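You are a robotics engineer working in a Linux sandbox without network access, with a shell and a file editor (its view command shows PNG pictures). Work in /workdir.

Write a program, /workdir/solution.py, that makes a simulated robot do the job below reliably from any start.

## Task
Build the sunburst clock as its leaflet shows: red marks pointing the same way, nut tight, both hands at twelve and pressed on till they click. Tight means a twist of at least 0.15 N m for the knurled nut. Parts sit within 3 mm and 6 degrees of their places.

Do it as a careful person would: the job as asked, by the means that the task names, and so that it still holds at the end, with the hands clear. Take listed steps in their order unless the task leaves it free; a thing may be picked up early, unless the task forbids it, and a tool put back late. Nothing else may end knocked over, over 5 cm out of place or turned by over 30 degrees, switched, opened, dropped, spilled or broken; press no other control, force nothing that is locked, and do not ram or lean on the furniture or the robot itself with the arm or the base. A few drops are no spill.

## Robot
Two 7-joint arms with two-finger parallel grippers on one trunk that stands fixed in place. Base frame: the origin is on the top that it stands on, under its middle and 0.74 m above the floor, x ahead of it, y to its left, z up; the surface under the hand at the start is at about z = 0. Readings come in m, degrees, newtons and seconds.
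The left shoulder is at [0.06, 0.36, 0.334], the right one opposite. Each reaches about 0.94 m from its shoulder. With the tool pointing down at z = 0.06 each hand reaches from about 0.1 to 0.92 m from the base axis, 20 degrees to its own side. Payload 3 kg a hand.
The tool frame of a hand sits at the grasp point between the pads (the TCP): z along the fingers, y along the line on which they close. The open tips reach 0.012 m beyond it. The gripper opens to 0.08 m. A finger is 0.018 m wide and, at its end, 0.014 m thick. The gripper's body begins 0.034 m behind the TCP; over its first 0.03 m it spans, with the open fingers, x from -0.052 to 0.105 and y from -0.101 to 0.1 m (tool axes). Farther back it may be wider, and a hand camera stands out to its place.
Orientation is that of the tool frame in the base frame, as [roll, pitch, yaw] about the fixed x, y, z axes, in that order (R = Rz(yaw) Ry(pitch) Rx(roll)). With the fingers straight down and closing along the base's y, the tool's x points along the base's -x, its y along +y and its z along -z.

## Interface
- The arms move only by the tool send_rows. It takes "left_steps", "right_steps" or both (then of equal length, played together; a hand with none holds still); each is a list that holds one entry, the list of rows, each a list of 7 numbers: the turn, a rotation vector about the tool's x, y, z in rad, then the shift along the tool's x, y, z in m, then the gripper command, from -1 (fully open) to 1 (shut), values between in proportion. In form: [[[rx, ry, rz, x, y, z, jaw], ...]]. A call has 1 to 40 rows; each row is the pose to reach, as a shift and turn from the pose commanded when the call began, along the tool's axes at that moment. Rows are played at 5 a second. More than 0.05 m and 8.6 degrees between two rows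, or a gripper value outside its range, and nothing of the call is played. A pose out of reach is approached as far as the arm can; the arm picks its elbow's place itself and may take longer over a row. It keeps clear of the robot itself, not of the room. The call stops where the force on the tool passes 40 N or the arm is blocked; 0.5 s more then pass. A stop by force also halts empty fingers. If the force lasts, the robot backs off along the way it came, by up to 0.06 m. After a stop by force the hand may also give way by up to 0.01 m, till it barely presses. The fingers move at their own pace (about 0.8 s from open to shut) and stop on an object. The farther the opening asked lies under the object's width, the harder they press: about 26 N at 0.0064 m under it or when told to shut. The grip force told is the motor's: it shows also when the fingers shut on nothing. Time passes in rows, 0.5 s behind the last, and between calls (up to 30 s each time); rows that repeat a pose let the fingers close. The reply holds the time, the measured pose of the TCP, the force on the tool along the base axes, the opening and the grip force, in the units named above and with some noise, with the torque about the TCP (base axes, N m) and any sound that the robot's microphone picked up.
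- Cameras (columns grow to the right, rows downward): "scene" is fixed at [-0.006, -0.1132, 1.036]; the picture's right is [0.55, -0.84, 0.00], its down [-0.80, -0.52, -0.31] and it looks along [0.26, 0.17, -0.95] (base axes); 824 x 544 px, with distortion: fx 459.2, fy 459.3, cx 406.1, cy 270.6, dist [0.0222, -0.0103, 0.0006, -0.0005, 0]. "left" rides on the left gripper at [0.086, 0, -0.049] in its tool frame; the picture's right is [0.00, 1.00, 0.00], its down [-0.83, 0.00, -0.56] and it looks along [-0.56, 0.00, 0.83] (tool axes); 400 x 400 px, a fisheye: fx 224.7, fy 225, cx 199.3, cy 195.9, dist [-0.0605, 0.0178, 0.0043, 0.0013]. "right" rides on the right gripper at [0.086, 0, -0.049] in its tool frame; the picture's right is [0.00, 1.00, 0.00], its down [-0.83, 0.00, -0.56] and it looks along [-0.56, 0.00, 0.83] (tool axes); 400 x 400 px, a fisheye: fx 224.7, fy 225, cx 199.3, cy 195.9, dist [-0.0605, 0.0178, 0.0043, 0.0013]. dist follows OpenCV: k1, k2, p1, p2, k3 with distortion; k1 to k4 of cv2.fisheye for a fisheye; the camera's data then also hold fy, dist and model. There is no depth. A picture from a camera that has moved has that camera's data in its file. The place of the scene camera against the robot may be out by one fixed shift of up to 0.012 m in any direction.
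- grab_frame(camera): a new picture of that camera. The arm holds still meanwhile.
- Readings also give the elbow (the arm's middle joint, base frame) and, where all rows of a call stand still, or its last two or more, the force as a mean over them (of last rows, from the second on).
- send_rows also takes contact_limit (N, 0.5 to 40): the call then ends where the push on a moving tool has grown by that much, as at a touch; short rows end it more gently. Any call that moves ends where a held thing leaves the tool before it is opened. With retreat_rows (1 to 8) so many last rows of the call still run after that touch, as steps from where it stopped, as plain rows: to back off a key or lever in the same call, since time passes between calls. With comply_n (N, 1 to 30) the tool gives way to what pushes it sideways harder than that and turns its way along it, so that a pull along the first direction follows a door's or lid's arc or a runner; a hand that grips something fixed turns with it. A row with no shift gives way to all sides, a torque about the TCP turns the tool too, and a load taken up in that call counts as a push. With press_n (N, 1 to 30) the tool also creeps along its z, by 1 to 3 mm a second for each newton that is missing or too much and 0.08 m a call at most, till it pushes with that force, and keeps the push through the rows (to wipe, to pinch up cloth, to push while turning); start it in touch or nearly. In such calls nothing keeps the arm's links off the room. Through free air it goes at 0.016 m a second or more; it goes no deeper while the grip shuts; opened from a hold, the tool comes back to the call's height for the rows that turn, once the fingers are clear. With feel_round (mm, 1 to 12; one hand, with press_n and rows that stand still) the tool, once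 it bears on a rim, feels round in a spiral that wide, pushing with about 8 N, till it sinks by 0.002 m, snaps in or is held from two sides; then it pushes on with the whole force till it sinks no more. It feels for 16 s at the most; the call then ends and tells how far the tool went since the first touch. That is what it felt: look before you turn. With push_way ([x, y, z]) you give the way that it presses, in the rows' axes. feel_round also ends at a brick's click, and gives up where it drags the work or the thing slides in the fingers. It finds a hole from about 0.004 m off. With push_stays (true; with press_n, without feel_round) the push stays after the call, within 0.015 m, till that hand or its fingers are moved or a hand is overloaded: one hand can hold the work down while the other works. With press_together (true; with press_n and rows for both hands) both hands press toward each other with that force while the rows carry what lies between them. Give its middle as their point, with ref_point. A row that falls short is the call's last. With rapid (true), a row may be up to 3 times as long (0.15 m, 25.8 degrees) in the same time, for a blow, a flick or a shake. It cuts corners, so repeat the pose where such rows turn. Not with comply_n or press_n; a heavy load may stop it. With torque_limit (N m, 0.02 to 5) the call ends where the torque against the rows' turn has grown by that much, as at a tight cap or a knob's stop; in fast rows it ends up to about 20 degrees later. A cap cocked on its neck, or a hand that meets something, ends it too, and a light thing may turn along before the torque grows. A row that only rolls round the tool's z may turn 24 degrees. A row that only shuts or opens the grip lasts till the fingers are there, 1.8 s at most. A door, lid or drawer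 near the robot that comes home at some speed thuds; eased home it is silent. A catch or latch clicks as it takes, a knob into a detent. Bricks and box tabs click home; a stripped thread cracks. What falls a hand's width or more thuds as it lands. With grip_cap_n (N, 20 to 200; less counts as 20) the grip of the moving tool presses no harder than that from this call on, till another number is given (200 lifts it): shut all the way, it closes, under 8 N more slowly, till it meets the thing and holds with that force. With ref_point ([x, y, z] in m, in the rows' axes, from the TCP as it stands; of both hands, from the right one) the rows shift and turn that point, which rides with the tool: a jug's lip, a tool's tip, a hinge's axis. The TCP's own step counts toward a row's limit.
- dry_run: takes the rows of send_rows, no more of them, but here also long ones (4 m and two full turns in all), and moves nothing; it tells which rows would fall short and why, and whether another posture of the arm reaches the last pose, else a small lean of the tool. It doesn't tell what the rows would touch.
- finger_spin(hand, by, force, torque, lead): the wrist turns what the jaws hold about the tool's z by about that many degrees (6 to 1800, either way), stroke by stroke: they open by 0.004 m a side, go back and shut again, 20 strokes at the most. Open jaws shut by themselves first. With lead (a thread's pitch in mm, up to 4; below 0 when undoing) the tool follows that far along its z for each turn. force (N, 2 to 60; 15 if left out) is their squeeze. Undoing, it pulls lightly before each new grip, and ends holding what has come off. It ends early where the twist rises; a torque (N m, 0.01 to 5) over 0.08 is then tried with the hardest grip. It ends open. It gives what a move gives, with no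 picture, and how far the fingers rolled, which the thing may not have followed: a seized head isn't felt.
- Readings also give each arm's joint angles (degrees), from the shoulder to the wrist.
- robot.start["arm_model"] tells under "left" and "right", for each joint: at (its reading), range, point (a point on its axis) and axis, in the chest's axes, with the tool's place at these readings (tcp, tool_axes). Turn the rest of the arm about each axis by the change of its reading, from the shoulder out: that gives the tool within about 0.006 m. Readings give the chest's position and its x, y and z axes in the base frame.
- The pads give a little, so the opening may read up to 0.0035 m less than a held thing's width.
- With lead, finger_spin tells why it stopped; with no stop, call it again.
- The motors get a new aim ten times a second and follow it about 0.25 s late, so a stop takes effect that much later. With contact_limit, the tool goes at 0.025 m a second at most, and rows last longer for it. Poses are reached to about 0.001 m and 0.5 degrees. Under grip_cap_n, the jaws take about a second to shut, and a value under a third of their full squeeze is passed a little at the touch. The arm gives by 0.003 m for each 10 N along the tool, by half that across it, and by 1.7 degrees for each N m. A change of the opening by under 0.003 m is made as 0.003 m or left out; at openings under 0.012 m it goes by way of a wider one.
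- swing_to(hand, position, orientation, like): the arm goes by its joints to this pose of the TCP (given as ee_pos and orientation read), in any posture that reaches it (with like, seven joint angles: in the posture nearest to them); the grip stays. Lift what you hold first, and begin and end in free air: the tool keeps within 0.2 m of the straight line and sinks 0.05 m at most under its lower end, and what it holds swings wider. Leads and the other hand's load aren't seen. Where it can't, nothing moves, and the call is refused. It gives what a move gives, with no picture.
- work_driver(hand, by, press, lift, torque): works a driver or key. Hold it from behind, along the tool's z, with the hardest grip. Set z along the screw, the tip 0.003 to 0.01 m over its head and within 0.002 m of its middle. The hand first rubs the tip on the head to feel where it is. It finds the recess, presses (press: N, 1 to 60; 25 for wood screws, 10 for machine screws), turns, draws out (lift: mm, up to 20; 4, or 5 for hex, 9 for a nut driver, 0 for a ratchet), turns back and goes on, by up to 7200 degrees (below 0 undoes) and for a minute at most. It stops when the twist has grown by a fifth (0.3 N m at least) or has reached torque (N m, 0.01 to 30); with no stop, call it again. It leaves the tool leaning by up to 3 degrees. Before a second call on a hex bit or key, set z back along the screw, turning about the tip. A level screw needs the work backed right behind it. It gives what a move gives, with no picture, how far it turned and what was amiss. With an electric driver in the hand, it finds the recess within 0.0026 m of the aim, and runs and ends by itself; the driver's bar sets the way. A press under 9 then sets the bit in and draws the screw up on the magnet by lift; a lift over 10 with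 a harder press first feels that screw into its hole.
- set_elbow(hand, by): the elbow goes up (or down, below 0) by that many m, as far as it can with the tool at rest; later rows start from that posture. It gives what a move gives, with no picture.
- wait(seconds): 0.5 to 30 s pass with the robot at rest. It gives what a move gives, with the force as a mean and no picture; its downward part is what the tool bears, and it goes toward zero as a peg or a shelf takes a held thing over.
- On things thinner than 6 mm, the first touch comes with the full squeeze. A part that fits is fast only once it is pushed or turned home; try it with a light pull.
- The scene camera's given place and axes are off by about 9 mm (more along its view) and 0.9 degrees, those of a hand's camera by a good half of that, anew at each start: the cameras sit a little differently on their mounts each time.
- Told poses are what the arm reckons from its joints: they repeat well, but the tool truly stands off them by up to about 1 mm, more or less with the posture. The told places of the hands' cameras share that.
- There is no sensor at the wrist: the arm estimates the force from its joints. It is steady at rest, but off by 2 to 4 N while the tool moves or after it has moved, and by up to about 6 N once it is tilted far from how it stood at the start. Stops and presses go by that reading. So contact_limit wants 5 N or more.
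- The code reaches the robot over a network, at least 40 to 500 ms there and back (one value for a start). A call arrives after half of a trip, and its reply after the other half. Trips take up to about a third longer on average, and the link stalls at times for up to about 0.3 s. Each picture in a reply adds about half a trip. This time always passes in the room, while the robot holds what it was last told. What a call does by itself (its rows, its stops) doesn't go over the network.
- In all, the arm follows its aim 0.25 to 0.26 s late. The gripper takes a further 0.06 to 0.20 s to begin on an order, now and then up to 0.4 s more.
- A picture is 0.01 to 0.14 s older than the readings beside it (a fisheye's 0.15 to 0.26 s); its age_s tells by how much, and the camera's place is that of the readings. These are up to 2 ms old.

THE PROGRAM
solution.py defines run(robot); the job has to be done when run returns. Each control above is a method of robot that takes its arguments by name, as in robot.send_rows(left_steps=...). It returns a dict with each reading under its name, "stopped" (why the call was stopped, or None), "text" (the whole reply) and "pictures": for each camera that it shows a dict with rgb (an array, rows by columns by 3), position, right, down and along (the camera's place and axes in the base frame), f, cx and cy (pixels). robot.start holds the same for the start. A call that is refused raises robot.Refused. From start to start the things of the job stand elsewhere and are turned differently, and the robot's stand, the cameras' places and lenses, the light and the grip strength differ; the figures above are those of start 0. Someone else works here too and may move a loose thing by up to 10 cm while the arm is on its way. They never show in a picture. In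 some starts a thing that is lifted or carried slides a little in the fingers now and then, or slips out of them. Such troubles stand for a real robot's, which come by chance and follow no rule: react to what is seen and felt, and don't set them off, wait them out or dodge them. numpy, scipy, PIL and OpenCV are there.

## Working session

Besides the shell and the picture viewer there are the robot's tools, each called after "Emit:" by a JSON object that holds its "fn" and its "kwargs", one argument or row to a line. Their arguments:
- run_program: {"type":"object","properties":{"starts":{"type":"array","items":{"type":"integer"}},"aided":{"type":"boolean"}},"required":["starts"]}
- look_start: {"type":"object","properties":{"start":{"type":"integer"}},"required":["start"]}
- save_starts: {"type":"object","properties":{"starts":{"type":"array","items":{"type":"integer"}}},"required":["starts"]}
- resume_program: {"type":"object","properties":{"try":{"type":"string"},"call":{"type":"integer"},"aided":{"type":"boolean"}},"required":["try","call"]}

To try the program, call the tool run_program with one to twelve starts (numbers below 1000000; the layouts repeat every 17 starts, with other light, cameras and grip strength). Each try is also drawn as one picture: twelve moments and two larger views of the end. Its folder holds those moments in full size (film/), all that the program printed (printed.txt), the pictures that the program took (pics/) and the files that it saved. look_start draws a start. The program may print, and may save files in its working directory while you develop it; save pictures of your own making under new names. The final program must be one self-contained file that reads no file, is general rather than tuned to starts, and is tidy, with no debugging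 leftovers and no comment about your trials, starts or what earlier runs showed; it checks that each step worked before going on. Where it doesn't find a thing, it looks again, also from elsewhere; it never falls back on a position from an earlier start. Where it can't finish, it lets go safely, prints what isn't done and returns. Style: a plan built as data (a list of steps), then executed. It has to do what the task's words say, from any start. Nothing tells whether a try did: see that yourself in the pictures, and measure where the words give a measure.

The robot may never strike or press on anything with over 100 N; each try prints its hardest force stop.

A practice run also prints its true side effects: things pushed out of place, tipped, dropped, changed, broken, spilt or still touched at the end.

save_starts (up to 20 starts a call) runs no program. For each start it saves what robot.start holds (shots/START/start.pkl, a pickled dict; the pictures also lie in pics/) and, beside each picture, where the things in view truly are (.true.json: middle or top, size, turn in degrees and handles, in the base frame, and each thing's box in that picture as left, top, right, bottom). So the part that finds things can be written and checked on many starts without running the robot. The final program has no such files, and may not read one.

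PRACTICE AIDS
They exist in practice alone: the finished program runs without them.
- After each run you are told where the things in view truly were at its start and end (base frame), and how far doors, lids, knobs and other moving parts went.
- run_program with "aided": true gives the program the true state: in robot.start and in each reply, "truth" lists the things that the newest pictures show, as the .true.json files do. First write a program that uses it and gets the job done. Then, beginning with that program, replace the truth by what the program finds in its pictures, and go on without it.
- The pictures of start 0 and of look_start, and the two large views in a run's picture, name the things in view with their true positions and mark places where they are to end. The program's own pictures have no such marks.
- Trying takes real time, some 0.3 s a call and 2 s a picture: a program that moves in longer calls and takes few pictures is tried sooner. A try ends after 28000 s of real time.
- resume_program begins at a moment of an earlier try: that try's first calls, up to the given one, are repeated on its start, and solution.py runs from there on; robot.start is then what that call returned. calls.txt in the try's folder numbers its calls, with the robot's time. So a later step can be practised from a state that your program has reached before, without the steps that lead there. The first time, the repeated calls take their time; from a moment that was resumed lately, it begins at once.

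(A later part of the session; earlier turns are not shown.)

```bash
cd /workdir; cat src/h_job.py src/i_plan.py
```

```text
# ---------------------------------------------------------------- building the clock

PIN_TOP, SHAFT_TOP, DIAL_FACE, HUB_HEIGHT = 0.025, 0.056, 0.029, 0.009
NUT_OPENING, HUB_OPENING, BESIDE_SHAFT = 0.036, 0.023, 0.0055
NUT_GRIP_HEIGHT = DIAL_FACE + 0.003 + TIP
STROKE, THREAD_PITCH = 60.0, 1.2 * MM
# Twists in N m: enough if the fingers slip at it, and where the turning ends if they do not.
TIGHT, FIRM = 0.16, 0.26
NEARLY_SEATED = 1.5 * MM
BALL_REACH = 0.1328
BALL_GRIPS = [grip_at((*spun((BALL_REACH, 0), angle), 0.001), angle + yaw, tilt, 0.0136, 0.011)
              for angle, (yaw, tilt) in product(range(30, 360, 60), ((180, -8), (180, -15), (0, 35), (0, 45)))]
# A hand rests so far above its place till it is pressed, with these forces in turn.
CATCH, PRESSES = 1.3 * MM, (18, 24, 30)
# Where a part is tried on its pins or shaft: mm along and across the camera's line of sight.
TRIALS = [(0, 0), (0.8, 0), (-0.8, 0), (0, 0.8), (0, -0.8), (1.7, 0), (-1.7, 0), (2.7, 0), (-2.7, 0)]
# The ways in which a part may have slid in the fingers, in the tool's frame.
SLIDES = [np.eye(4), *(shift(x, 0, z) for x, z in product((-0.005, 0, 0.005), (-0.004, 0.004))),
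          *(shift(z=0.008) @ turn(axis, angle) @ shift(z=-0.008)
            for axis, angle in product("yz", (-32, -24, -16, -8, 8, 16, 24, 32)))]


def along_thread(tool, angle):
    return tool @ turn("z", angle) @ shift(z=THREAD_PITCH * angle / 360)


@contextmanager
def reported():
    try:
        yield
    except Setback as setback:
        print(f"While recovering: {setback}")


class Job(Picker):
    """The steps of the plan."""

    def in_the_way(self, shape):
        """What may hide a part near the clock: a ray lies behind the shaft, a hand blends with the other one."""
        things = [Thing(BACK, self.back)] if shape in RAYS else [
            thing for thing in self.clock(self.back) if thing.shape in HANDS and thing.shape is not shape]
        return lambda view, where: things

    def see_held(self, arm, view, pushed):
        """Brings the pose of the part in the fingers up to date; a push can only have slid it upward."""
        def fit_held(guess, spread, reach):
            return fit(shape, [view], guess, spread, reach, self.in_the_way(shape), lambda view: view.tool)

        self.check_hold(arm)
        shape, before = arm.held.shape, arm.held.pose
        spread = leeway(1, 0.3, 1, 2)
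        if shape in SMALL:
            spread = leeway(0.1, 1, 2, 2) if pushed else leeway(1, 0.05, 0.5, 2)
        held = fit_held(before, spread, 8 if pushed else 4)
        if held.quality < 0.6 or apart(held.pose, before) > 1.2 * MM:
            slid = best_of(fit_held(slide @ before, leeway(2, 2, 3, 4), 8) for slide in SLIDES)
            held = slid if slid.quality > held.quality + 0.08 else held
        if held.quality < 0.45:
            raise Setback(f"the {shape.name} has shifted in the fingers")
        if shape is NUT:
            held.pose = held.pose @ turn("z", -heading(inv(before) @ held.pose))
        arm.held = view.held = held

    def see_both(self, arm, pushed=False):
        """Looks at the held part and at the back; False if the back has moved too far to go straight on."""
        view, before = arm.look(), self.back
        self.see_held(arm, view, pushed)
        return self.see_back(arm, view) and apart(before, self.back) < 0.012

    def goal(self, arm, place, above=0.0):
        """The tool pose that has the held part so far above its place."""
        return self.back @ lifted(place, above) @ inv(arm.held.pose)

    def height_over(self, arm, place):
        return (inv(self.back @ place) @ arm.tool @ arm.held.pose)[2, 3]

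    def carry_over(self, arm, place):
        """Brings the held part above its place, wherever the back now lies."""
        for _ in range(4):
            posture = self.posture_over(arm, self.goal(arm, place), arm.posture, arm.gap)[1]
            if posture is None:
                self.set_down(arm)
                raise Setback("the part has to be taken another way round")
            arm.swing(posture)
            if self.see_both(arm) and arm.at(raised(self.goal(arm, place), arm.gap), 0.012):
                return
        raise Setback("the clock back does not stay in place")

    def lower(self, arm, place):
        """Lowers the held part over its pins or shaft, trying a little aside where it catches."""
        def look(pushed):
            if not self.see_both(arm, pushed):
                raise Setback("the clock back moved as the part came")

        def seated():
            self.check_hold(arm)
            return self.height_over(arm, place) < (1.2 * MM if arm.held.shape is NUT else 2 * MM)

        entry = height = (PIN_TOP if arm.held.shape in RAYS else SHAFT_TOP) - place[2, 3]
        arm.move(self.goal(arm, place, entry + 0.004), 0.005, contact_limit=TOUCH + 2)
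        look(False)
        carried = arm.held
        for trial, options in [*product(TRIALS, [{}]), ((0, 0), {"feel_round": 3.0})]:
            aside = shift(*spun(trial, heading(arm.tool)) * MM)
            arm.centre(aside @ self.goal(arm, place, height + 0.002))
            arm.glide(aside @ self.goal(arm, place, -MM), MM, contact_limit=TOUCH)
            caught = not seated()
            if caught:
                arm.press(8, [np.eye(4)] * 12, **options)
                arm.ease()
            if caught or arm.held.shape in HANDS:
                arm.held = carried
                look(True)
            if seated():
                return
            height = self.height_over(arm, place)
            arm.rise(0.002)
        raise Setback(f"the {arm.held.shape.name} does not go down to its place")

    def seen_on_clock(self, part, view):
        """The pose on the back at which a part is seen, or None. A loose hand may point any way, and droops."""
        def support(thing):
            return (2 * thing.quality - 1) * len(thing.matches[0].found)

        shape, is_hand = part.shape, part.shape in HANDS
        droop = 3.0 if is_hand else 1.5
        seen = max((fit(shape, [view], self.back @ part.pose @ turn("z", angle), leeway(2, 1.5, droop, 3), 4,
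                        self.in_the_way(shape)) for angle in range(0, 360, 5 if is_hand else 360)), key=support)
        off = inv(self.back @ part.pose) @ seen.pose
        if seen.quality < 0.5 or norm(off[:2, 3]) > 0.0025 or off[2, 3] > 0.003 or lean(off) > 2.4 * droop:
            return None
        if is_hand:
            # Seen from the side, its droop would pass for a turn.
            _, aside, above = carry(inv(seen.pose), view.camera[:3, 3])
            blade = share_found(seen, shape.edges.points[:, 1, 0] > 0.008)
            return part.pose @ turn("z", heading(off)) if (blade or 0) > 0.6 and abs(aside) < 0.4 * above else None
        return part.pose if shape is NUT or abs(heading(off)) < 5 else None

    def sight_last(self, arm):
        """Looks, from up to three sides, for the part that was mounted last; False if it is not at its place."""
        part = self.mounted[-1]
        for view in chain([arm.look()], islice(self.views_of(arm, carry(self.back, part.pose[:3, 3]), 0.17), 2)):
            where = self.seen_on_clock(part, view) if self.see_back(arm, view) else None
            if where is not None:
                part.pose = where
                return True
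        return False

    def check_placed(self, arm):
        if not self.sight_last(arm):
            part = self.mounted.pop()
            self.last_seen[part.shape] = self.back @ part.pose
            raise Setback(f"the {part.shape.name} is not at its place")

    def lay(self, step):
        """Lays a part on the back, over its pins or shaft."""
        arm = self.pick(step.shape, step.place)
        self.carry_over(arm, step.place)
        self.lower(arm, step.place)
        self.let_go(arm)
        self.mounted.append(Thing(step.shape, step.place))
        self.check_placed(arm)

    def on_axis(self, height, yaw):
        return shift(*carry(self.back, (0, 0, height))) @ downward(yaw)

    def stand_for(self, arm, height, stroke):
        """Cost, yaw and posture over the clock's axis, with room to go down to a height and roll by a stroke."""
        top, options = self.clock(self.back)[-1], []
        for angle in range(-180, 180, 15):
            yaw = heading(top.pose) + angle
            start = self.on_axis(height, yaw)
            tools = [start @ turn("z", stroke), start, lifted(start)]
            cost, posture = self.room.best_posture(arm.side, tools, arm.posture, NUT_OPENING)
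            blade_hidden = 3 * np.sin(np.radians(angle)) ** 2 if top.shape in HANDS else 0.0
            options.append((cost + blade_hidden + self.misgiving(arm, start), yaw, posture))
        return min(options, key=lambda option: option[:2])

    def check_back(self, arm):
        before = self.back
        if not self.see_back(arm, arm.look()) or apart(before, self.back) > 0.012:
            raise Setback("the clock back moved as the hand came")

    def stand_on_axis(self, arm, height, gap, stroke):
        """Brings a hand over the clock's axis, a little above a height; returns its yaw."""
        _, yaw, posture = self.stand_for(arm, height, stroke)
        if posture is None:
            raise Setback("the clock is out of reach")
        self.barred.append((arm.side, self.on_axis(height, yaw)))
        arm.set_jaw(gap)
        arm.swing(posture)
        self.check_back(arm)
        arm.move(self.on_axis(height + 0.016, yaw), 0.005, contact_limit=TOUCH + 2)
        return yaw

    def choose_ball(self):
        """The arm, grip and posture for holding the clock that leave the other arm most room at the nut."""
        best = Choice(np.inf, Thing(BACK, self.back), None, None, None, PARKED[0])
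        for arm, grip in product(self.arms.values(), BALL_GRIPS):
            tool = self.back @ grip.tool
            with self.room.supposing(self.other(arm).side, PARKED[0]):
                cost, posture = self.posture_over(arm, tool, arm.posture, grip.opening)
            cost += self.misgiving(arm, tool)
            if cost + 1 < best.cost and self.has_room(best.thing, grip):
                with self.room.supposing(arm.side, followed(arm.side, posture, tool)):
                    cost += self.stand_for(self.other(arm), NUT_GRIP_HEIGHT, STROKE)[0]
                if cost < best.cost:
                    best = best._replace(cost=cost, arm=arm, grip=grip, posture=posture)
        if best.arm is None:
            raise Setback("the clock is out of reach")
        return best

    def steady_clock(self):
        """Takes hold of one of the clock's balls, so that it cannot turn with the nut; returns that arm."""
        _, _, arm, grip, _, _ = choice = self.choose_ball()
        self.hover(choice)
        self.check_back(arm)
        arm.move(raised(self.back @ grip.tool, grip.opening, 0.026), 0.005, contact_limit=TOUCH + 2)
        self.close_on(arm, Thing(BACK, self.back), grip)
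        return arm

    def nut_height(self, arm):
        """How high the nut's underside is over the dial's face."""
        view = arm.look()
        back = self.fit_back([view], self.back, leeway(2, 1, 0.3, 1), 6)
        if not is_back(back, True) or apart(back.pose, self.back) > 0.004:
            raise Setback("the clock back moved under the hand")
        seen = best_of(fit(NUT, [view], back.pose @ shift(z=DIAL_FACE + z * MM), leeway(0.2, 1.5, 0.1, 1), 3)
                       for z in (1, 4, 7))
        if seen.quality < 0.45:
            raise Setback("the nut is not seen on its thread")
        height = (inv(back.pose) @ seen.pose)[2, 3]
        self.mounted[-1].pose = shift(z=height)
        return height - DIAL_FACE

    def screw(self, arm, start, angle):
        """Rolls the hand to an angle of the stroke, and holds it there for the force to be read."""
        goal = along_thread(start, angle)
        stopped = arm.rows([inv(arm.aim) @ stop for stop in between(arm.aim, goal, 0.01, 22.0) + [goal] * 3])
        if stopped:
            raise Setback(f"the hand was stopped at the nut ({stopped})")

    def run_down(self, arm, start, strokes):
        """Turns the loose nut by up to four strokes."""
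        stroke = [inv(arm.aim) @ along_thread(start, STROKE * third / 3) for third in (0, 1, 2, 3, 3, 3, 2, 1, 0, 0)]
        if arm.rows(stroke * strokes, ([0.0] * 5 + [NUT_OPENING] * 5) * strokes, torque_limit=0.45):
            arm.set_jaw(NUT_OPENING)
            self.screw(arm, start, 0)

    def wring(self, arm, start):
        """One stroke in small steps, till the twist is firm; returns the greatest twist."""
        holder = self.other(arm)

        def twist_at(angle):
            self.screw(arm, start, angle)
            return np.cross(arm.reply[holder.side + "_mean force"], holder.tool[:3, 3] - self.back[:3, 3])[2]

        idle, angle, greatest = twist_at(0), 0, 0.0
        arm.set_jaw(0.0)
        if abs(arm.gap - 0.025) > 0.003 or arm.reply[holder.side + "_finger_gap"] < 0.009:
            raise Setback("the fingers did not close well on the nut and the clock")
        while angle < STROKE and greatest < FIRM:
            angle = min(angle + (15 if greatest < 0.06 else 5), STROKE)
            greatest = max(greatest, twist_at(angle) - idle)
        arm.set_jaw(NUT_OPENING)
        self.screw(arm, start, 0)
        return greatest

    def tighten(self, step):
        """One hand holds the clock; the other runs the nut down its thread and turns it tight."""
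        holder = self.steady_clock()
        arm = self.other(holder)
        start = self.on_axis(NUT_GRIP_HEIGHT, self.stand_on_axis(arm, NUT_GRIP_HEIGHT, NUT_OPENING, STROKE))
        arm.move(start, 0.002, contact_limit=TOUCH + 1)
        twists = [0.0, 0.0]
        for _ in range(30):
            height = self.nut_height(arm)
            if height > NEARLY_SEATED:
                self.run_down(arm, start, min(1 + int((height - NEARLY_SEATED) / THREAD_PITCH * 360 / STROKE), 4))
            elif twists[-1] >= FIRM or sorted(twists)[-2] >= TIGHT:
                arm.withdraw()
                return self.let_go(holder)
            else:
                twists.append(self.wring(arm, start))
        raise Setback("the nut does not get tight")

    def stand_over_hub(self, height, gap, stroke):
        """Brings the better placed hand over the clock's axis; returns its arm and yaw."""
        def cost(arm):
            with self.room.supposing(self.other(arm).side, PARKED[0]):
                return self.stand_for(arm, height, stroke)[0] + (arm.posture[0] < -35)

        arm = min(self.arms.values(), key=cost)
        self.make_way(arm)
        return arm, self.stand_on_axis(arm, height, gap, stroke)

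    def turn_to_twelve(self, hand):
        """Turns a hand that sits loose on its shaft."""
        height = hand.pose[2, 3] + 0.003 + TIP
        arm, yaw = self.stand_over_hub(height, HUB_OPENING, np.clip(heading(hand.pose), -STROKE, STROKE))
        arm.move(self.on_axis(height, yaw), 0.002, contact_limit=TOUCH + 1)
        arm.centre(self.on_axis(height, yaw))
        arm.set_jaw(0.0)
        gripped = self.seen_on_clock(hand, arm.look())
        error = np.clip(heading(hand.pose if gripped is None else gripped), -STROKE, STROKE)
        arm.glide(self.on_axis(height, yaw - error), torque_limit=0.3)
        self.let_go(arm)
        self.check_placed(arm)

    def click_home(self, hand, place):
        """Presses a hub down with the fingertips, close beside the shaft, till it clicks."""
        home = place[2, 3] + HUB_HEIGHT + TIP
        arm, yaw = self.stand_over_hub(home, BESIDE_SHAFT, 0.0)
        arm.centre(self.on_axis(home + 0.011, yaw))
        arm.glide(self.on_axis(home - MM, yaw), MM, contact_limit=TOUCH)
        for force in PRESSES:
            if not arm.clicked:
                arm.press(force, [np.eye(4)] * 6)
        arm.clicked |= abs((inv(self.back) @ arm.tool)[2, 3] - home) < 0.5 * MM
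        arm.ease()
        arm.withdraw()
        if not arm.clicked:
            self.check_placed(arm)
            raise Setback("it did not click")
        hand.pose = level(hand.pose, place[2, 3])
        self.sight_last(arm)

    def press_on(self, step):
        """Sets a hand on its shaft, sees that it points at twelve, and presses it till it clicks."""
        if self.mounted[-1].shape is not step.shape:
            self.lay(step._replace(place=lifted(step.place, CATCH)))
        hand = self.mounted[-1]
        if not any(arm.clicked for arm in self.arms.values()):
            for _ in range(3):
                if abs(heading(hand.pose)) > 2.5:
                    self.turn_to_twelve(hand)
            if abs(heading(hand.pose)) > 4:
                raise Setback("it does not stay at twelve")
            self.click_home(hand, step.place)
        if abs(heading(hand.pose)) > 6:
            raise Setback("it is fast, but not at twelve")

    def put_rest_back(self, step):
        if self.rest is not None and apart(self.rest, self.rest_home) > 0.005:
            self.slide_rest(self.rest_home)

    def stand_clear(self, step):
        """Parks the arms. What one still holds is first laid on whatever is beneath it."""
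        for arm in self.arms.values():
            if arm.held is not None:
                arm.glide(lifted(arm.aim, -arm.aim[2, 3]), 0.004, contact_limit=TOUCH)
                self.let_go(arm)
            arm.withdraw()
        for arm in self.arms.values():
            self.make_way(arm)

    def recover(self):
        """After a setback: puts down what is held and brings the hands up, empty."""
        for arm in self.arms.values():
            with reported():
                self.check_hold(arm)
            with reported():
                if arm.held is None and arm.jaw == 0:
                    arm.ease()
                    arm.set_jaw(arm.gap + 0.006)
                arm.withdraw()
                if arm.held is not None:
                    elsewhere = arm.held.shape in RAYS or apart(self.taken_from, self.back) < 0.17
                    self.set_down(arm, [] if elsewhere else [self.taken_from])

    def carry_out(self, step):
        """Tries a step till it has worked; False if it does not."""
        self.barred = []
        for arm in self.arms.values():
            arm.clicked = False
        for attempt in range(ATTEMPTS):
            try:
                step.action(self, step)
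                return True
            except Setback as setback:
                print(f"{step.name}: {setback}")
                self.recover()
            if attempt % 3 == 2:
                for thing in [thing for thing in self.loose if thing.shape is step.shape]:
                    self.forget(thing)
        return False


# ---------------------------------------------------------------- the plan

Step = namedtuple("Step", "name action shape place", defaults=(None, None))
ATTEMPTS = 8


def ray_step(shape, hour):
    return Step(f"{shape.name} at {hour}", Job.lay, shape, turn("z", -30 * hour) @ shift(0.088, 0, 0.018))


STAND_CLEAR = Step("hands clear", Job.stand_clear)
PLAN = [
    Step("parts found", Job.survey),
    *(ray_step(BROWN_RAY, hour) for hour in (12, 4, 8)),
    *(ray_step(TEAL_RAY, hour) for hour in (2, 6, 10)),
    Step("dial on, red marks the same way", Job.lay, DIAL, shift(z=0.026)),
    Step("nut on its thread", Job.lay, NUT, shift(z=0.0363)),
    Step("nut tight", Job.tighten),
    Step("hour hand at twelve", Job.press_on, HOUR_HAND, shift(z=0.039)),
    Step("minute hand at twelve", Job.press_on, MINUTE_HAND, shift(z=0.048)),
    Step("rays' rest in its place", Job.put_rest_back),
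    STAND_CLEAR,
]


def run(robot):
    job = Job(robot)
    for number, step in enumerate(PLAN):
        if not job.carry_out(step):
            job.carry_out(STAND_CLEAR)
            print("Not done:", "; ".join(left.name for left in PLAN[number:]))
            return
    print("The clock is built.")
```

```bash
cd /workdir; cat src/g_grip.py
```

```text
# ---------------------------------------------------------------- taking hold

TIP_CLEARANCE = 1.6 * MM
DEEP = 8 * MM
BASE_RADIUS = 0.088
STRAINED = 9.0
SKEWS = (0, 12, -12, 22, -22, 30, -30)

# The tool's pose in the part's frame before and after the jaws have closed, the part's width there,
# the opening that the jaws need, and how much is against that grip.
Grip = namedtuple("Grip", "tool closed width opening drawback")
Choice = namedtuple("Choice", "cost thing arm grip posture parked")


def grip_at(spot, yaw, tilt, width, play, drawback=0.0, aside=0.0, skew=0.0, short=0.0):
    """A grip with the fingers' lowest corner just above a spot. Set aside or skewed, it pulls the part in."""
    sine, cosine = np.sin(np.radians(tilt)), np.cos(np.radians(tilt))
    over = shift(*spot) @ shift(z=TIP_CLEARANCE + TIP * cosine + 0.009 * abs(sine)) @ turn("z", yaw)
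    fingers = shift(0.002 * sine + short * np.sign(tilt)) @ downward(0, tilt)
    opening = (width + 0.018 * abs(np.sin(np.radians(skew)))) / np.cos(np.radians(skew)) + 2 * abs(aside) + play
    drawback += (1.5 + abs(tilt) / 10 if tilt else 0) + abs(skew) / 3 + (abs(aside) + short) / (6 * MM)
    return Grip(over @ turn("z", skew) @ shift(y=aside) @ fingers, over @ fingers, width, opening, drawback)


def ray_width(shape, x):
    return 2 * np.interp(x - np.clip(x, -0.009, 0.009), *shape.corners[2::-1, :2].T)


def grips(shape, tilts=(0, -10, 15, 30)):
    """The grips with which a part can be set on the back."""
    yaws = range(-180, 180, 15)
    if shape in RAYS:
        return [grip_at((x, 0, 0), yaw, tilt, ray_width(shape, x), 0.0055, yaw / 200 + max(-60 * x, 100 * x))
                for x, yaw, tilt in product((0, -0.025, -0.043, 0.025), (0, 180), tilts)]
    if shape is DIAL:
        return [grip_at((*spun((0.055, 0), angle), 0.003), angle + side, tilt, 0.005, 0.011)
                for angle, side, tilt in product(yaws, (90, -90), tilts)]
    if shape is NUT:
        return [grip_at((0, 0, 0), yaw, tilt, 0.026, 0.011) for yaw, tilt in product(yaws, tilts)]
    return [grip_at((0, 0, 0), yaw, tilt, 0.012, 0.011, 4 * np.sin(np.radians(yaw)) ** 2 + (180 - abs(yaw)) / 200)
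            for yaw, tilt in product(yaws, tilts)]


def fetching_grips(shape):
    """The grips with which a part can at least be taken out of a tight place."""
    tilts = (0, -10, -20, -30, 15, 30, 38, 45, 52)
    if shape in RAYS:
        return [grip_at((x, 0, 0), yaw, tilt, ray_width(shape, x), 0.0055, 60 * abs(x), skew=skew)
                for x, yaw, tilt, skew in product((-0.005, -0.025, -0.046, 0.022, 0.045), (0, 180), tilts[:-1], SKEWS)
                if x < shape.corners[0, 0] - 0.02]
    if shape is DIAL:
        return grips(shape, tilts)
    width = 0.026 if shape is NUT else 0.012
    return [grip_at((0, 0, 0), yaw, tilt, width, 0.006, aside=share * (OPEN - width - 0.006) / 2, short=short)
            for yaw, tilt, share, short in product(range(-180, 180, 10), tilts, (0, 0.5, -0.5, 1, -1), (0, 0.004))
            if abs(tilt) >= 30 or not short]


REST_GRIPS = [grip_at((-0.028, y, 0), yaw, 0, 0.01, 0.024)
              for y, yaw in product((-0.07, -0.0235, 0.0235, 0.07), (90, -90))]
# How far the rays' rest may be slid along its bars, and the room that it takes with the rays on it.
REST_OFFSETS = np.linspace(-0.1, 0.1, 11)
REST_OUTLINE = np.array(list(product((-0.06, 0.072), np.linspace(-0.14, 0.14, 9), [0])))


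def lowest_points(gap):
    """Points in the ends of the open fingers and on the lower edges of the gripper, in the tool's frame."""
    across = np.linspace(gap / 2, gap / 2 + 0.015, 5)
    fingers = product(np.linspace(-0.01, 0.01, 6), np.r_[across, -across], TIP - np.array([0, 0.007, 0.014]))
    edges = [(x, y, z) for x, z in ((-0.053, -0.044), (0.103, -0.055)) for y in np.linspace(-0.03, 0.03, 13)]
    return np.array([*fingers, *edges])


class Picker(Bench):
    """Picks loose parts up and lays them down."""

    def __init__(self, robot):
        super().__init__(robot)
        self.barred = []
        self.taken_from = self.taken_as = None

    def has_room(self, thing, grip):
        """Whether the fingers, and the part as they pull it in, stay clear of the other parts."""
        points = carry(grip.tool, lowest_points(grip.opening))
        if not np.allclose(grip.tool, grip.closed):
            points = np.vstack([points, carry(grip.tool @ inv(grip.closed), thing.shape.corners)])
        points = carry(thing.flat, points)
        for other in [*self.loose, Thing(BACK, self.back), *self.clock(self.back)]:
            local = carry(inv(other.pose), points)
            tops = other.shape.top_at(local)
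            if other is not thing and ((tops > 0) & (local[:, 2] < tops + 0.5 * MM)).any():
                return False
        return min(norm(points[:, :2] - root[:2, 3], axis=1).min() for root in ROOT.values()) > BASE_RADIUS

    def posture_over(self, arm, tool, near, gap):
        """Cost and posture above a pose, from which the tool can go straight to it."""
        return self.room.best_posture(arm.side, [tool, raised(tool, gap)], near, gap)

    def misgiving(self, arm, tool):
        """A cost for poses near those at which this step has already failed."""
        return sum(8 * np.exp(-apart(tool, failed) / 0.03 - angle_of(inv(tool) @ failed) / 30)
                   for side, failed in self.barred if side == arm.side)

    def choose(self, things, candidates, place=None):
        """The best part, arm and grip; with a place on the back, one that can also set it there."""
        best = Choice(np.inf, None, None, None, None, None)
        for grip, thing in product(sorted(candidates, key=lambda grip: grip.drawback), things):
            tool = thing.flat @ grip.tool
            if grip.drawback + 1 > best.cost or not hand_fits(tool, grip.opening) or not self.has_room(thing, grip):
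                continue
            for parked, arm in product(range(len(PARKED)), self.arms.values()):
                cost = grip.drawback + 1.5 * bool(parked) + (arm.posture[0] < -35) + self.misgiving(arm, tool)
                if cost + 1 > best.cost:
                    continue
                with self.room.supposing(self.other(arm).side, PARKED[parked]):
                    strain, posture = self.posture_over(arm, tool, arm.posture, grip.opening)
                    cost += strain
                    if cost < best.cost and place is not None:
                        cost += self.posture_over(arm, self.back @ place @ grip.tool, posture, grip.opening)[0]
                if cost < best.cost:
                    best = Choice(cost, thing, arm, grip, posture, PARKED[parked])
        return best if best.thing else None

    def recognise(self, shape, view, near):
        """The best fit of a shape in a close picture, near a pose."""
        guesses = [near, *search(shape, [view], near[:2, 3], 0.025, near[2, 3], 0.0015, 2)]
        return best_of(fit(shape, [view], guess, leeway(3, 0.6, 0.3, 3), 6) for guess in guesses)

    def confirm(self, thing, view):
        """Brings a loose part and its neighbours up to date; False if it is not where it was taken to be."""
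        before, seen = thing.pose, refit_propped(self.recognise(thing.shape, view, thing.pose), [view])
        if thing.shape in HANDS:
            rival = self.recognise(HANDS[1 - HANDS.index(thing.shape)], view, before)
            if rival.quality > max(seen.quality + 0.03, 0.6):
                self.loose = [other for other in self.loose if other.shape is not rival.shape]
                self.loose.append(Thing(rival.shape, lying(rival)))
                seen.quality = 0.0
        if seen.quality < 0.5:
            self.forget(thing)
            return False
        for other in self.loose:
            if other is not thing and apart(other.pose, before) < 0.08:
                neighbour = fit(other.shape, [view], other.pose, leeway(2, 0.5, 0.3, 2), 4)
                other.pose = lying(neighbour) if neighbour.quality > 0.7 else other.pose
        thing.pose = lying(seen)
        if thing.shape is NUT:
            thing.pose = thing.pose @ turn("z", -heading(inv(before) @ thing.pose))
        return apart(thing.pose, before) < 0.012 and angle_of(inv(before) @ thing.pose) < 8

    def hover(self, choice):
        """Brings the open hand over the chosen grip."""
        _, thing, arm, grip, posture, parked = choice
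        self.barred.append((arm.side, thing.flat @ grip.tool))
        self.make_way(arm, parked)
        arm.set_jaw(grip.opening)
        arm.swing(posture)

    def approach(self, choice):
        """Brings the hand close above a loose part; returns two pictures of it, or None if it is elsewhere."""
        _, thing, arm, grip, _, _ = choice
        self.hover(choice)
        high, astray = arm.look(), is_astray(thing)
        if not self.confirm(thing, high) or not self.has_room(thing, grip) or is_astray(thing) > astray:
            if thing in self.loose:
                self.barred.pop()
            return None
        arm.move(raised(thing.flat @ grip.tool, grip.opening, 0.016), 0.005, contact_limit=TOUCH + 2)
        low = arm.look()
        seen = fit(thing.shape, [low], thing.pose, leeway(1, 0.5, 0.3, 1), 4)
        if seen.quality > 0.5:
            thing.pose = lying(seen)
            return [high, low]
        arm.withdraw()
        self.forget(thing)
        return None

    def feel_height(self, arm, thing, grip):
        """The height of what a small part lies on, by a light touch of the fingertips beside it."""
        arm.move(lifted(thing.flat @ grip.tool, 2 * MM), 0.003, contact_limit=TOUCH + 1)
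        arm.glide(lifted(thing.flat @ grip.tool, -4 * MM), 0.7 * MM, contact_limit=TOUCH)
        arm.press(4)
        height = arm.tool[2, 3] - grip.tool[2, 3] + TIP_CLEARANCE
        arm.ease()
        if abs(height - thing.pose[2, 3]) > 2.5 * MM:
            raise Setback(f"the fingers met something beside the {thing.shape.name}")
        return height

    def shut_on(self, arm, thing, grip):
        arm.set_jaw(0.0)
        if not -(0.007 if thing.shape in RAYS else 0.004) < arm.gap - grip.width < 0.003:
            raise Setback(f"the fingers did not close well on the {thing.shape.name}")

    def close_on(self, arm, thing, grip):
        arm.move(thing.flat @ grip.tool, 0.002, contact_limit=TOUCH + 1)
        self.shut_on(arm, thing, grip)

    def lift(self, arm, thing, grip, in_hand):
        self.loose.remove(thing)
        self.taken_from, self.taken_as = arm.tool @ in_hand, in_hand
        arm.held, arm.held_gap = Thing(thing.shape, in_hand), arm.gap
        arm.glide(raised(arm.aim, grip.opening), 0.015)
        self.check_hold(arm)

    def take(self, choice, views):
        """Grips a part, lifts it, and learns exactly how it sits in the fingers."""
        _, thing, arm, grip, _, _ = choice
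        small = thing.shape in SMALL
        if small:
            where, spread = level(thing.pose, self.feel_height(arm, thing, grip)), leeway(1, 0.02, 0.1, 2)
        else:
            where, spread = thing.pose, leeway(1, 0.7, 0.3, 1)
        thing.pose = lying(fit(thing.shape, views, where, spread, 3))
        self.close_on(arm, thing, grip)
        view = arm.look()
        spread = leeway(1, 0.02 if small else 0.1, 0.3, 2)
        seen = fit(thing.shape, [view], thing.pose, spread, 4)
        if seen.quality < 0.55:
            slid = level(self.recognise(thing.shape, view, thing.pose).pose, thing.pose[2, 3])
            slid = fit(thing.shape, [view], slid, spread, 3)
            seen = slid if slid.quality > seen.quality + 0.1 and thing.shape is not NUT else seen
        if seen.quality < 0.4:
            raise Setback(f"the {thing.shape.name} moved as the fingers closed")
        self.lift(arm, thing, grip, inv(view.tool) @ seen.pose)

    def fetch(self, choice):
        """Moves a part from an awkward place to one where it lies flat and the hand has room."""
        _, thing, arm, grip, _, _ = choice
        tool = thing.flat @ grip.tool
        arm.move(lifted(tool, 3 * MM), 0.002, contact_limit=TOUCH + 1)
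        if not np.allclose(grip.tool, grip.closed):
            # The fingers first draw the part in between them, without squeezing it.
            arm.sink(tool)
            arm.jaw = grip.width + 0.0055
            gaps = [*np.arange(grip.width + 0.002, grip.opening, 0.0031)[::-1], arm.jaw]
            arm.rows([np.eye(4)] * len(gaps), gaps)
        arm.sink(lifted(tool, -DEEP))
        self.shut_on(arm, thing, grip)
        view = arm.look()
        where = level(view.tool @ inv(grip.closed), thing.pose[2, 3])
        seen = refit_propped(self.recognise(thing.shape, view, where), [view])
        if thing.shape is not NUT and seen.quality > 0.5 and apart(seen.pose, where) < 0.03:
            where = lying(seen)
        self.lift(arm, thing, grip, inv(view.tool) @ where)
        self.set_down(arm)

    def better_rest(self, rays, place):
        """A pose of the rays' rest at which one of these can be taken from it without strain, or None."""
        rays, actual, options = list(filter(self.on_rest, rays)), self.rest, []
        for offset in REST_OFFSETS if rays else ():
            self.set_rest(self.rest_home @ shift(y=offset))
            has_place = self.vacant(carry(self.rest, REST_OUTLINE)[:, :2], 0.145, ON_RAYS).all()
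            choice = has_place and self.choose(rays, grips(rays[0].shape, [0]), place)
            if choice and choice.cost < STRAINED:
                options.append((choice.cost + 20 * abs(offset), self.rest))
        self.set_rest(actual)
        return min(options, key=lambda option: option[0])[1] if options else None

    def slide_rest(self, goal):
        """Takes the rays' rest by one of its bars and slides it, with what lies on it."""
        choice = self.choose([Thing(REST, self.rest)], REST_GRIPS, inv(self.back) @ goal)
        if choice is None:
            raise Setback("the rays' rest is out of reach")
        _, rest, arm, grip, _, _ = choice
        self.hover(choice)
        arm.move(raised(self.rest @ grip.tool, grip.opening, 0.02), 0.005, contact_limit=TOUCH + 2)
        self.close_on(arm, rest, grip)
        start = arm.tool
        arm.glide(goal @ grip.tool, 0.004, contact_limit=TOUCH + 4)
        self.set_rest(shift(*(arm.tool - start)[:2, 3]) @ self.rest)
        self.let_go(arm)
        if apart(self.rest, goal) > 0.005:
            raise Setback("the rays' rest does not slide")

    def pick(self, shape, place):
        """Picks up a loose part for a place on the back and returns the arm that holds it."""
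        for arm in self.arms.values():
            if arm.held is not None:
                return arm
        moved = False
        for _ in range(7):
            if self.missing(shape):
                self.look_for(shape)
            things = [thing for thing in self.loose if thing.shape is shape]
            astray = [thing for thing in things if is_astray(thing)]
            choice = direct = None if astray else self.choose(things, grips(shape), place)
            if direct is None or (direct.cost > STRAINED and not moved):
                rest = None if astray or len(self.barred) > 2 else self.better_rest(things, place)
                if rest is not None:
                    self.slide_rest(rest)
                    moved = True
                    continue
                detour = self.choose(astray or things, fetching_grips(shape))
                if detour and (direct is None or detour.cost + 4 < direct.cost):
                    choice = detour
            if choice is None:
                self.forget((astray or things)[0])
                raise Setback(f"the {shape.name} is out of reach")
            views = self.approach(choice)
            if views and choice is direct:
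                self.take(choice, views)
                return choice.arm
            if views:
                self.fetch(choice)
                moved = True
        raise Setback(f"the {shape.name} is not where it was seen")

    def check_hold(self, arm):
        """Raises a setback, and notes where to look, if the part has left the fingers."""
        if arm.held is not None and arm.gap < arm.held_gap - 0.003:
            shape, arm.held = arm.held.shape, None
            self.last_seen[shape] = arm.tool
            raise Setback(f"the {shape.name} slipped out of the fingers")

    def let_go(self, arm):
        arm.set_jaw(arm.gap + 0.01)
        arm.held = None
        arm.withdraw()

    def free_spots(self, shape):
        """Poses with room for a part, away from the arms' bases: on the rays' rest, or near where the others lay."""
        spots, outline, headings = [self.rest @ place for place in self.ray_places], shape.corners, [0]
        if shape not in RAYS:
            corners = [*self.kit_places, self.back[:2, 3]]
            spots = [shift(*np.mean(four, 0)) for four in combinations_with_replacement(corners, 4)]
            outline, headings = np.vstack([outline, np.c_[circle(0.025)[::30], np.zeros(7)]]), range(0, 360, 45)

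        def crampedness(spot):
            return sum(np.exp(-apart(spot, post) / 0.05) for post in (*ROOT.values(), shift(-0.02), self.back))

        return (spot @ turn("z", angle) for spot, angle in product(sorted(spots, key=crampedness), headings)
                if self.vacant(carry(spot @ turn("z", angle), outline)[:, :2], 0.11 if shape in RAYS else 0.165).all())

    def set_down(self, arm, first=()):
        """Lays what the arm holds on the first free spot that it reaches, or else back where it was."""
        for in_hand in (arm.held.pose, self.taken_as):
            for spot in chain(first, self.free_spots(arm.held.shape), [self.taken_from]):
                goal = spot @ inv(in_hand)
                posture = self.posture_over(arm, lifted(goal, DEEP), arm.posture, arm.gap + 0.01)[1]
                if posture is not None and arm.route(posture):
                    arm.swing(posture)
                    self.check_hold(arm)
                    arm.glide(lifted(goal, 3 * MM), 0.005, contact_limit=TOUCH + 2)
                    arm.glide(lifted(goal, -2 * MM), MM, contact_limit=TOUCH)
                    self.loose.append(Thing(arm.held.shape, spot))
                    return self.let_go(arm)
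        raise Setback(f"there is no free spot for the {arm.held.shape.name}")
```

```bash
cd /workdir; for s in 56 52 61 49 73 62; do echo "== $s"; grep -n "slide_rest\|passed its limit\|put_rest" runs/059_start$s/log.txt | cut -c1-260; cat runs/059_start$s/printed.txt; done
```

```text
== 56
99: #132 slide_rest l {'contact_limit': 8.0} z=35.3 F=[-0.2, -0.6, -0.4] T=0.13 gap=0.0352/0.1 
101: #135 slide_rest l {'contact_limit': 10.0} z=15.2 F=[-0.9, 0.0, -0.3] T=0.04 gap=0.0092/32.2 ['stopped in row 22 (left hand): the force on the tool changed by as much as was asked; the commanded pose now l']
192: #263 slide_rest l {'contact_limit': 8.0} z=35.9 F=[0.0, -1.1, 0.9] T=0.07 gap=0.0355/0.1 
194: #266 slide_rest l {'contact_limit': 10.0} z=15.9 F=[0.6, -0.1, 1.1] T=0.17 gap=0.0092/31.6 
257: #368 feel_height r {'contact_limit': 6.0} z=12.1 F=[0.5, 0.5, 0.1] T=0.07 gap=0.0367/0.0 ['stopped in row 8 (right hand): the force on the tool passed its limit at 40 N (the readings are from after the']
453: #590 click_home l {'press_n': 18} z=60.5 F=[-0.3, 0.0, 1.1] T=0.08 gap=0.0061/0.0 ['heard: snap', 'stopped in row 3 (left hand): the force on the tool passed its limit at 40 N (the readings are from after the ']
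long brown ray at 8: the rays' rest does not slide
done 1983 s
== 52
84: #119 slide_rest l {'contact_limit': 8.0} z=34.7 F=[1.0, -0.5, -0.8] T=0.35 gap=0.0349/0.0 
86: #122 slide_rest l {'contact_limit': 10.0} z=15.1 F=[-1.1, 0.5, -0.2] T=0.04 gap=0.009/43.0 ['stopped in row 4 (left hand): the force on the tool changed by as much as was asked; the commanded pose now li']
100: #128 slide_rest l {'contact_limit': 8.0} z=34.2 F=[-2.1, 1.9, 0.6] T=0.46 gap=0.034/0.0 
102: #131 slide_rest l {'contact_limit': 10.0} z=13.5 F=[-1.6, 0.9, -1.1] T=-0.02 gap=0.009/42.5 
514: #624 click_home l {'press_n': 18} z=69.2 F=[-0.6, 1.6, 1.4] T=0.21 gap=0.0059/0.0 ['heard: snap', 'stopped in row 2 (left hand): the force on the tool passed its limit at 40 N (the readings are from after the ']
535: #632 slide_rest l {'contact_limit': 8.0} z=33.5 F=[-1.7, 1.3, 0.0] T=0.26 gap=0.0339/0.1 
537: #635 slide_rest l {'contact_limit': 10.0} z=14.0 F=[0.8, 1.5, -1.7] T=0.26 gap=0.009/43.0 
long brown ray at 8: the rays' rest does not slide
done 1665 s
== 61
86: #124 slide_rest l {'contact_limit': 8.0} z=34.0 F=[0.8, -0.2, 2.7] T=-0.01 gap=0.0353/0.1 
88: #127 slide_rest l {'contact_limit': 10.0} z=13.8 F=[-0.3, -0.4, 1.4] T=-0.19 gap=0.0091/35.0 
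431: #579 slide_rest l {'contact_limit': 8.0} z=34.5 F=[-0.3, -0.9, 1.7] T=-0.06 gap=0.0339/0.1 
433: #582 slide_rest l {'contact_limit': 10.0} z=14.3 F=[1.4, -0.2, 1.0] T=-0.08 gap=0.0091/34.8 
done 1605 s
== 49
82: #124 slide_rest l {'contact_limit': 8.0} z=33.9 F=[-0.1, -0.1, -0.5] T=-0.07 gap=0.035/0.0 
84: #127 slide_rest l {'contact_limit': 10.0} z=14.2 F=[-0.3, -0.6, 0.3] T=-0.21 gap=0.0092/32.7 
419: #581 slide_rest l {'contact_limit': 8.0} z=34.5 F=[1.9, -0.4, 1.4] T=0.0 gap=0.034/0.1 
421: #584 slide_rest l {'contact_limit': 10.0} z=14.1 F=[0.9, 0.7, -0.5] T=-0.11 gap=0.0092/33.0 
done 1533 s
== 73
89: #129 slide_rest l {'contact_limit': 8.0} z=34.0 F=[1.4, 0.8, 2.4] T=0.01 gap=0.0355/0.1 
91: #132 slide_rest l {'contact_limit': 10.0} z=13.9 F=[0.9, 0.1, -2.3] T=-0.03 gap=0.0093/28.6 ['stopped in row 11 (left hand): the force on the tool changed by as much as was asked; the commanded pose now l']
103: #138 slide_rest l {'contact_limit': 8.0} z=33.5 F=[3.0, 0.9, 0.5] T=-0.05 gap=0.0342/0.0 
105: #141 slide_rest l {'contact_limit': 10.0} z=14.1 F=[0.3, -0.9, -1.1] T=-0.03 gap=0.0093/27.9 
204: #253 slide_rest l {'contact_limit': 8.0} z=35.0 F=[2.4, 0.0, -0.5] T=0.02 gap=0.0352/0.2 
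205: #254 slide_rest l {'contact_limit': 8.0} z=33.9 F=[1.9, 0.8, 0.0] T=0.03 gap=0.0352/0.1 
207: #257 slide_rest l {'contact_limit': 10.0} z=14.2 F=[2.2, 0.3, 3.5] T=-0.15 gap=0.0093/27.8 
long brown ray at 8: the rays' rest does not slide
done 1575 s
== 62
373: #538 click_home l {'press_n': 18} z=60.6 F=[-0.4, 0.2, 3.7] T=0.26 gap=0.0062/0.1 ['heard: snap', 'stopped in row 3 (left hand): the force on the tool passed its limit at 40 N (the readings are from after the ']
done 1792 s
```

```bash
cd /workdir; ls runs/059_start56; grep -rh "passed its limit" runs/05[0-9]_*/log.txt runs/04[0-9]_*/log.txt | awk '{print $2,$4,$5}' | sort | uniq -c; grep -h "stops so far\|hardest" -r runs/059_start56/*.txt | tail -3; sed -n 250,262p runs/059_start56/log.txt | cut -c1-250; grep -n "^==" runs/059_start56/log.txt
```

```text
calls.txt
film
film.png
fits.pkl
log.txt
pics
printed.txt
solution.py
state0.pkl
state1.pkl
state10.pkl
state11.pkl
state12.pkl
state13.pkl
state2.pkl
state3.pkl
state4.pkl
state5.pkl
state6.pkl
state7.pkl
state8.pkl
state9.pkl
      6 click_home {'press_n': 18}
      5 feel_height {'contact_limit': 6.0}
choice ('right', 'cost 2.1 drawback 0.0 yaw -135 tilt 0 x 0 open 37 parked -50.0', array([ 24.,   1.,  12., 171.,  -1.,   9., -14.]), array([ 312.59, -175.02,    0.51]))
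   fit#363 recognise nut q=0.95 n=37 d=[-0.19  1.86 -0.29 -0.04  0.02 -0.  ] at=[ 312.2  -173.19    0.22]
   fit#363 recognise nut q=0.97 n=37 d=[-0.41  0.38 -0.31 -0.04  0.04  0.  ] at=[ 312.18 -173.14    0.2 ]
   fit#363 confirm hour hand q=0.98 n=56 d=[ 0.08 -1.15 -0.21 -0.02  0.02  0.62] at=[ 320.28 -239.53   -0.08]
 #364 approach r {'contact_limit': 8.0} z=29.5 F=[0.4, -0.1, 1.3] T=0.01 gap=0.0367/0.1 
   fit#366 approach nut q=0.95 n=37 d=[ 0.11  0.21  0.45  0.07 -0.04  0.  ] at=[ 312.26 -172.91    0.65]
 #367 feel_height r {'contact_limit': 7.0} z=16.5 F=[-0.9, -0.4, 0.5] T=-0.02 gap=0.0367/0.0 
 #368 feel_height r {'contact_limit': 6.0} z=12.1 F=[0.5, 0.5, 0.1] T=0.07 gap=0.0367/0.0 ['stopped in row 8 (right hand): the force on the tool passed its limit at 40 N (the readings are from after the']
 #369 feel_height r {'press_n': 4} z=12.1 F=[0.6, -0.4, 3.6] T=0.07 gap=0.0367/0.0 
   fit#366 take nut q=0.84 n=74 d=[ 0.12  0.09  0.    0.    0.   -0.  ] at=[ 312.37 -172.81    0.1 ]
 #371 close_on r {'contact_limit': 7.0} z=14.2 F=[0.6, -0.3, -1.3] T=0.04 gap=0.0367/0.1 
   fit#374 take nut q=0.88 n=33 d=[ 0.24  0.73  0.    0.13 -0.12 -0.  ] at=[ 312.53 -172.06    0.1 ]
   fit#378 fit_held nut q=0.91 n=33 d=[-0.09 -0.01  0.01  0.38 -0.34  0.  ] at=[-0.18  0.23 13.81]
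1:== 0 parts found call 0 t=0 real=0
25:== 1 long brown ray at 12 call 51 t=79.2 real=298
48:== 2 long brown ray at 4 call 78 t=150.7 real=334
87:== 3 long brown ray at 8 call 128 t=230.8 real=391
123:== 4 short teal ray at 2 call 172 t=309.7 real=448
159:== 5 short teal ray at 6 call 224 t=388.8 real=529
180:== 6 short teal ray at 10 call 257 t=444.5 real=586
229:== 7 dial on, red marks the same way call 323 t=554.8 real=711
249:== 8 nut on its thread call 358 t=616.7 real=781
273:== 9 nut tight call 387 t=663.1 real=831
370:== 10 hour hand at twelve call 507 t=949.3 real=1663
461:== 11 minute hand at twelve call 594 t=1081.0 real=1809
561:== 12 rays' rest in its place call 709 t=1250.2 real=1980
562:== 13 hands clear call 709 t=1250.2 real=1980
563:== end call 711 t=1256.9 real=1983
```

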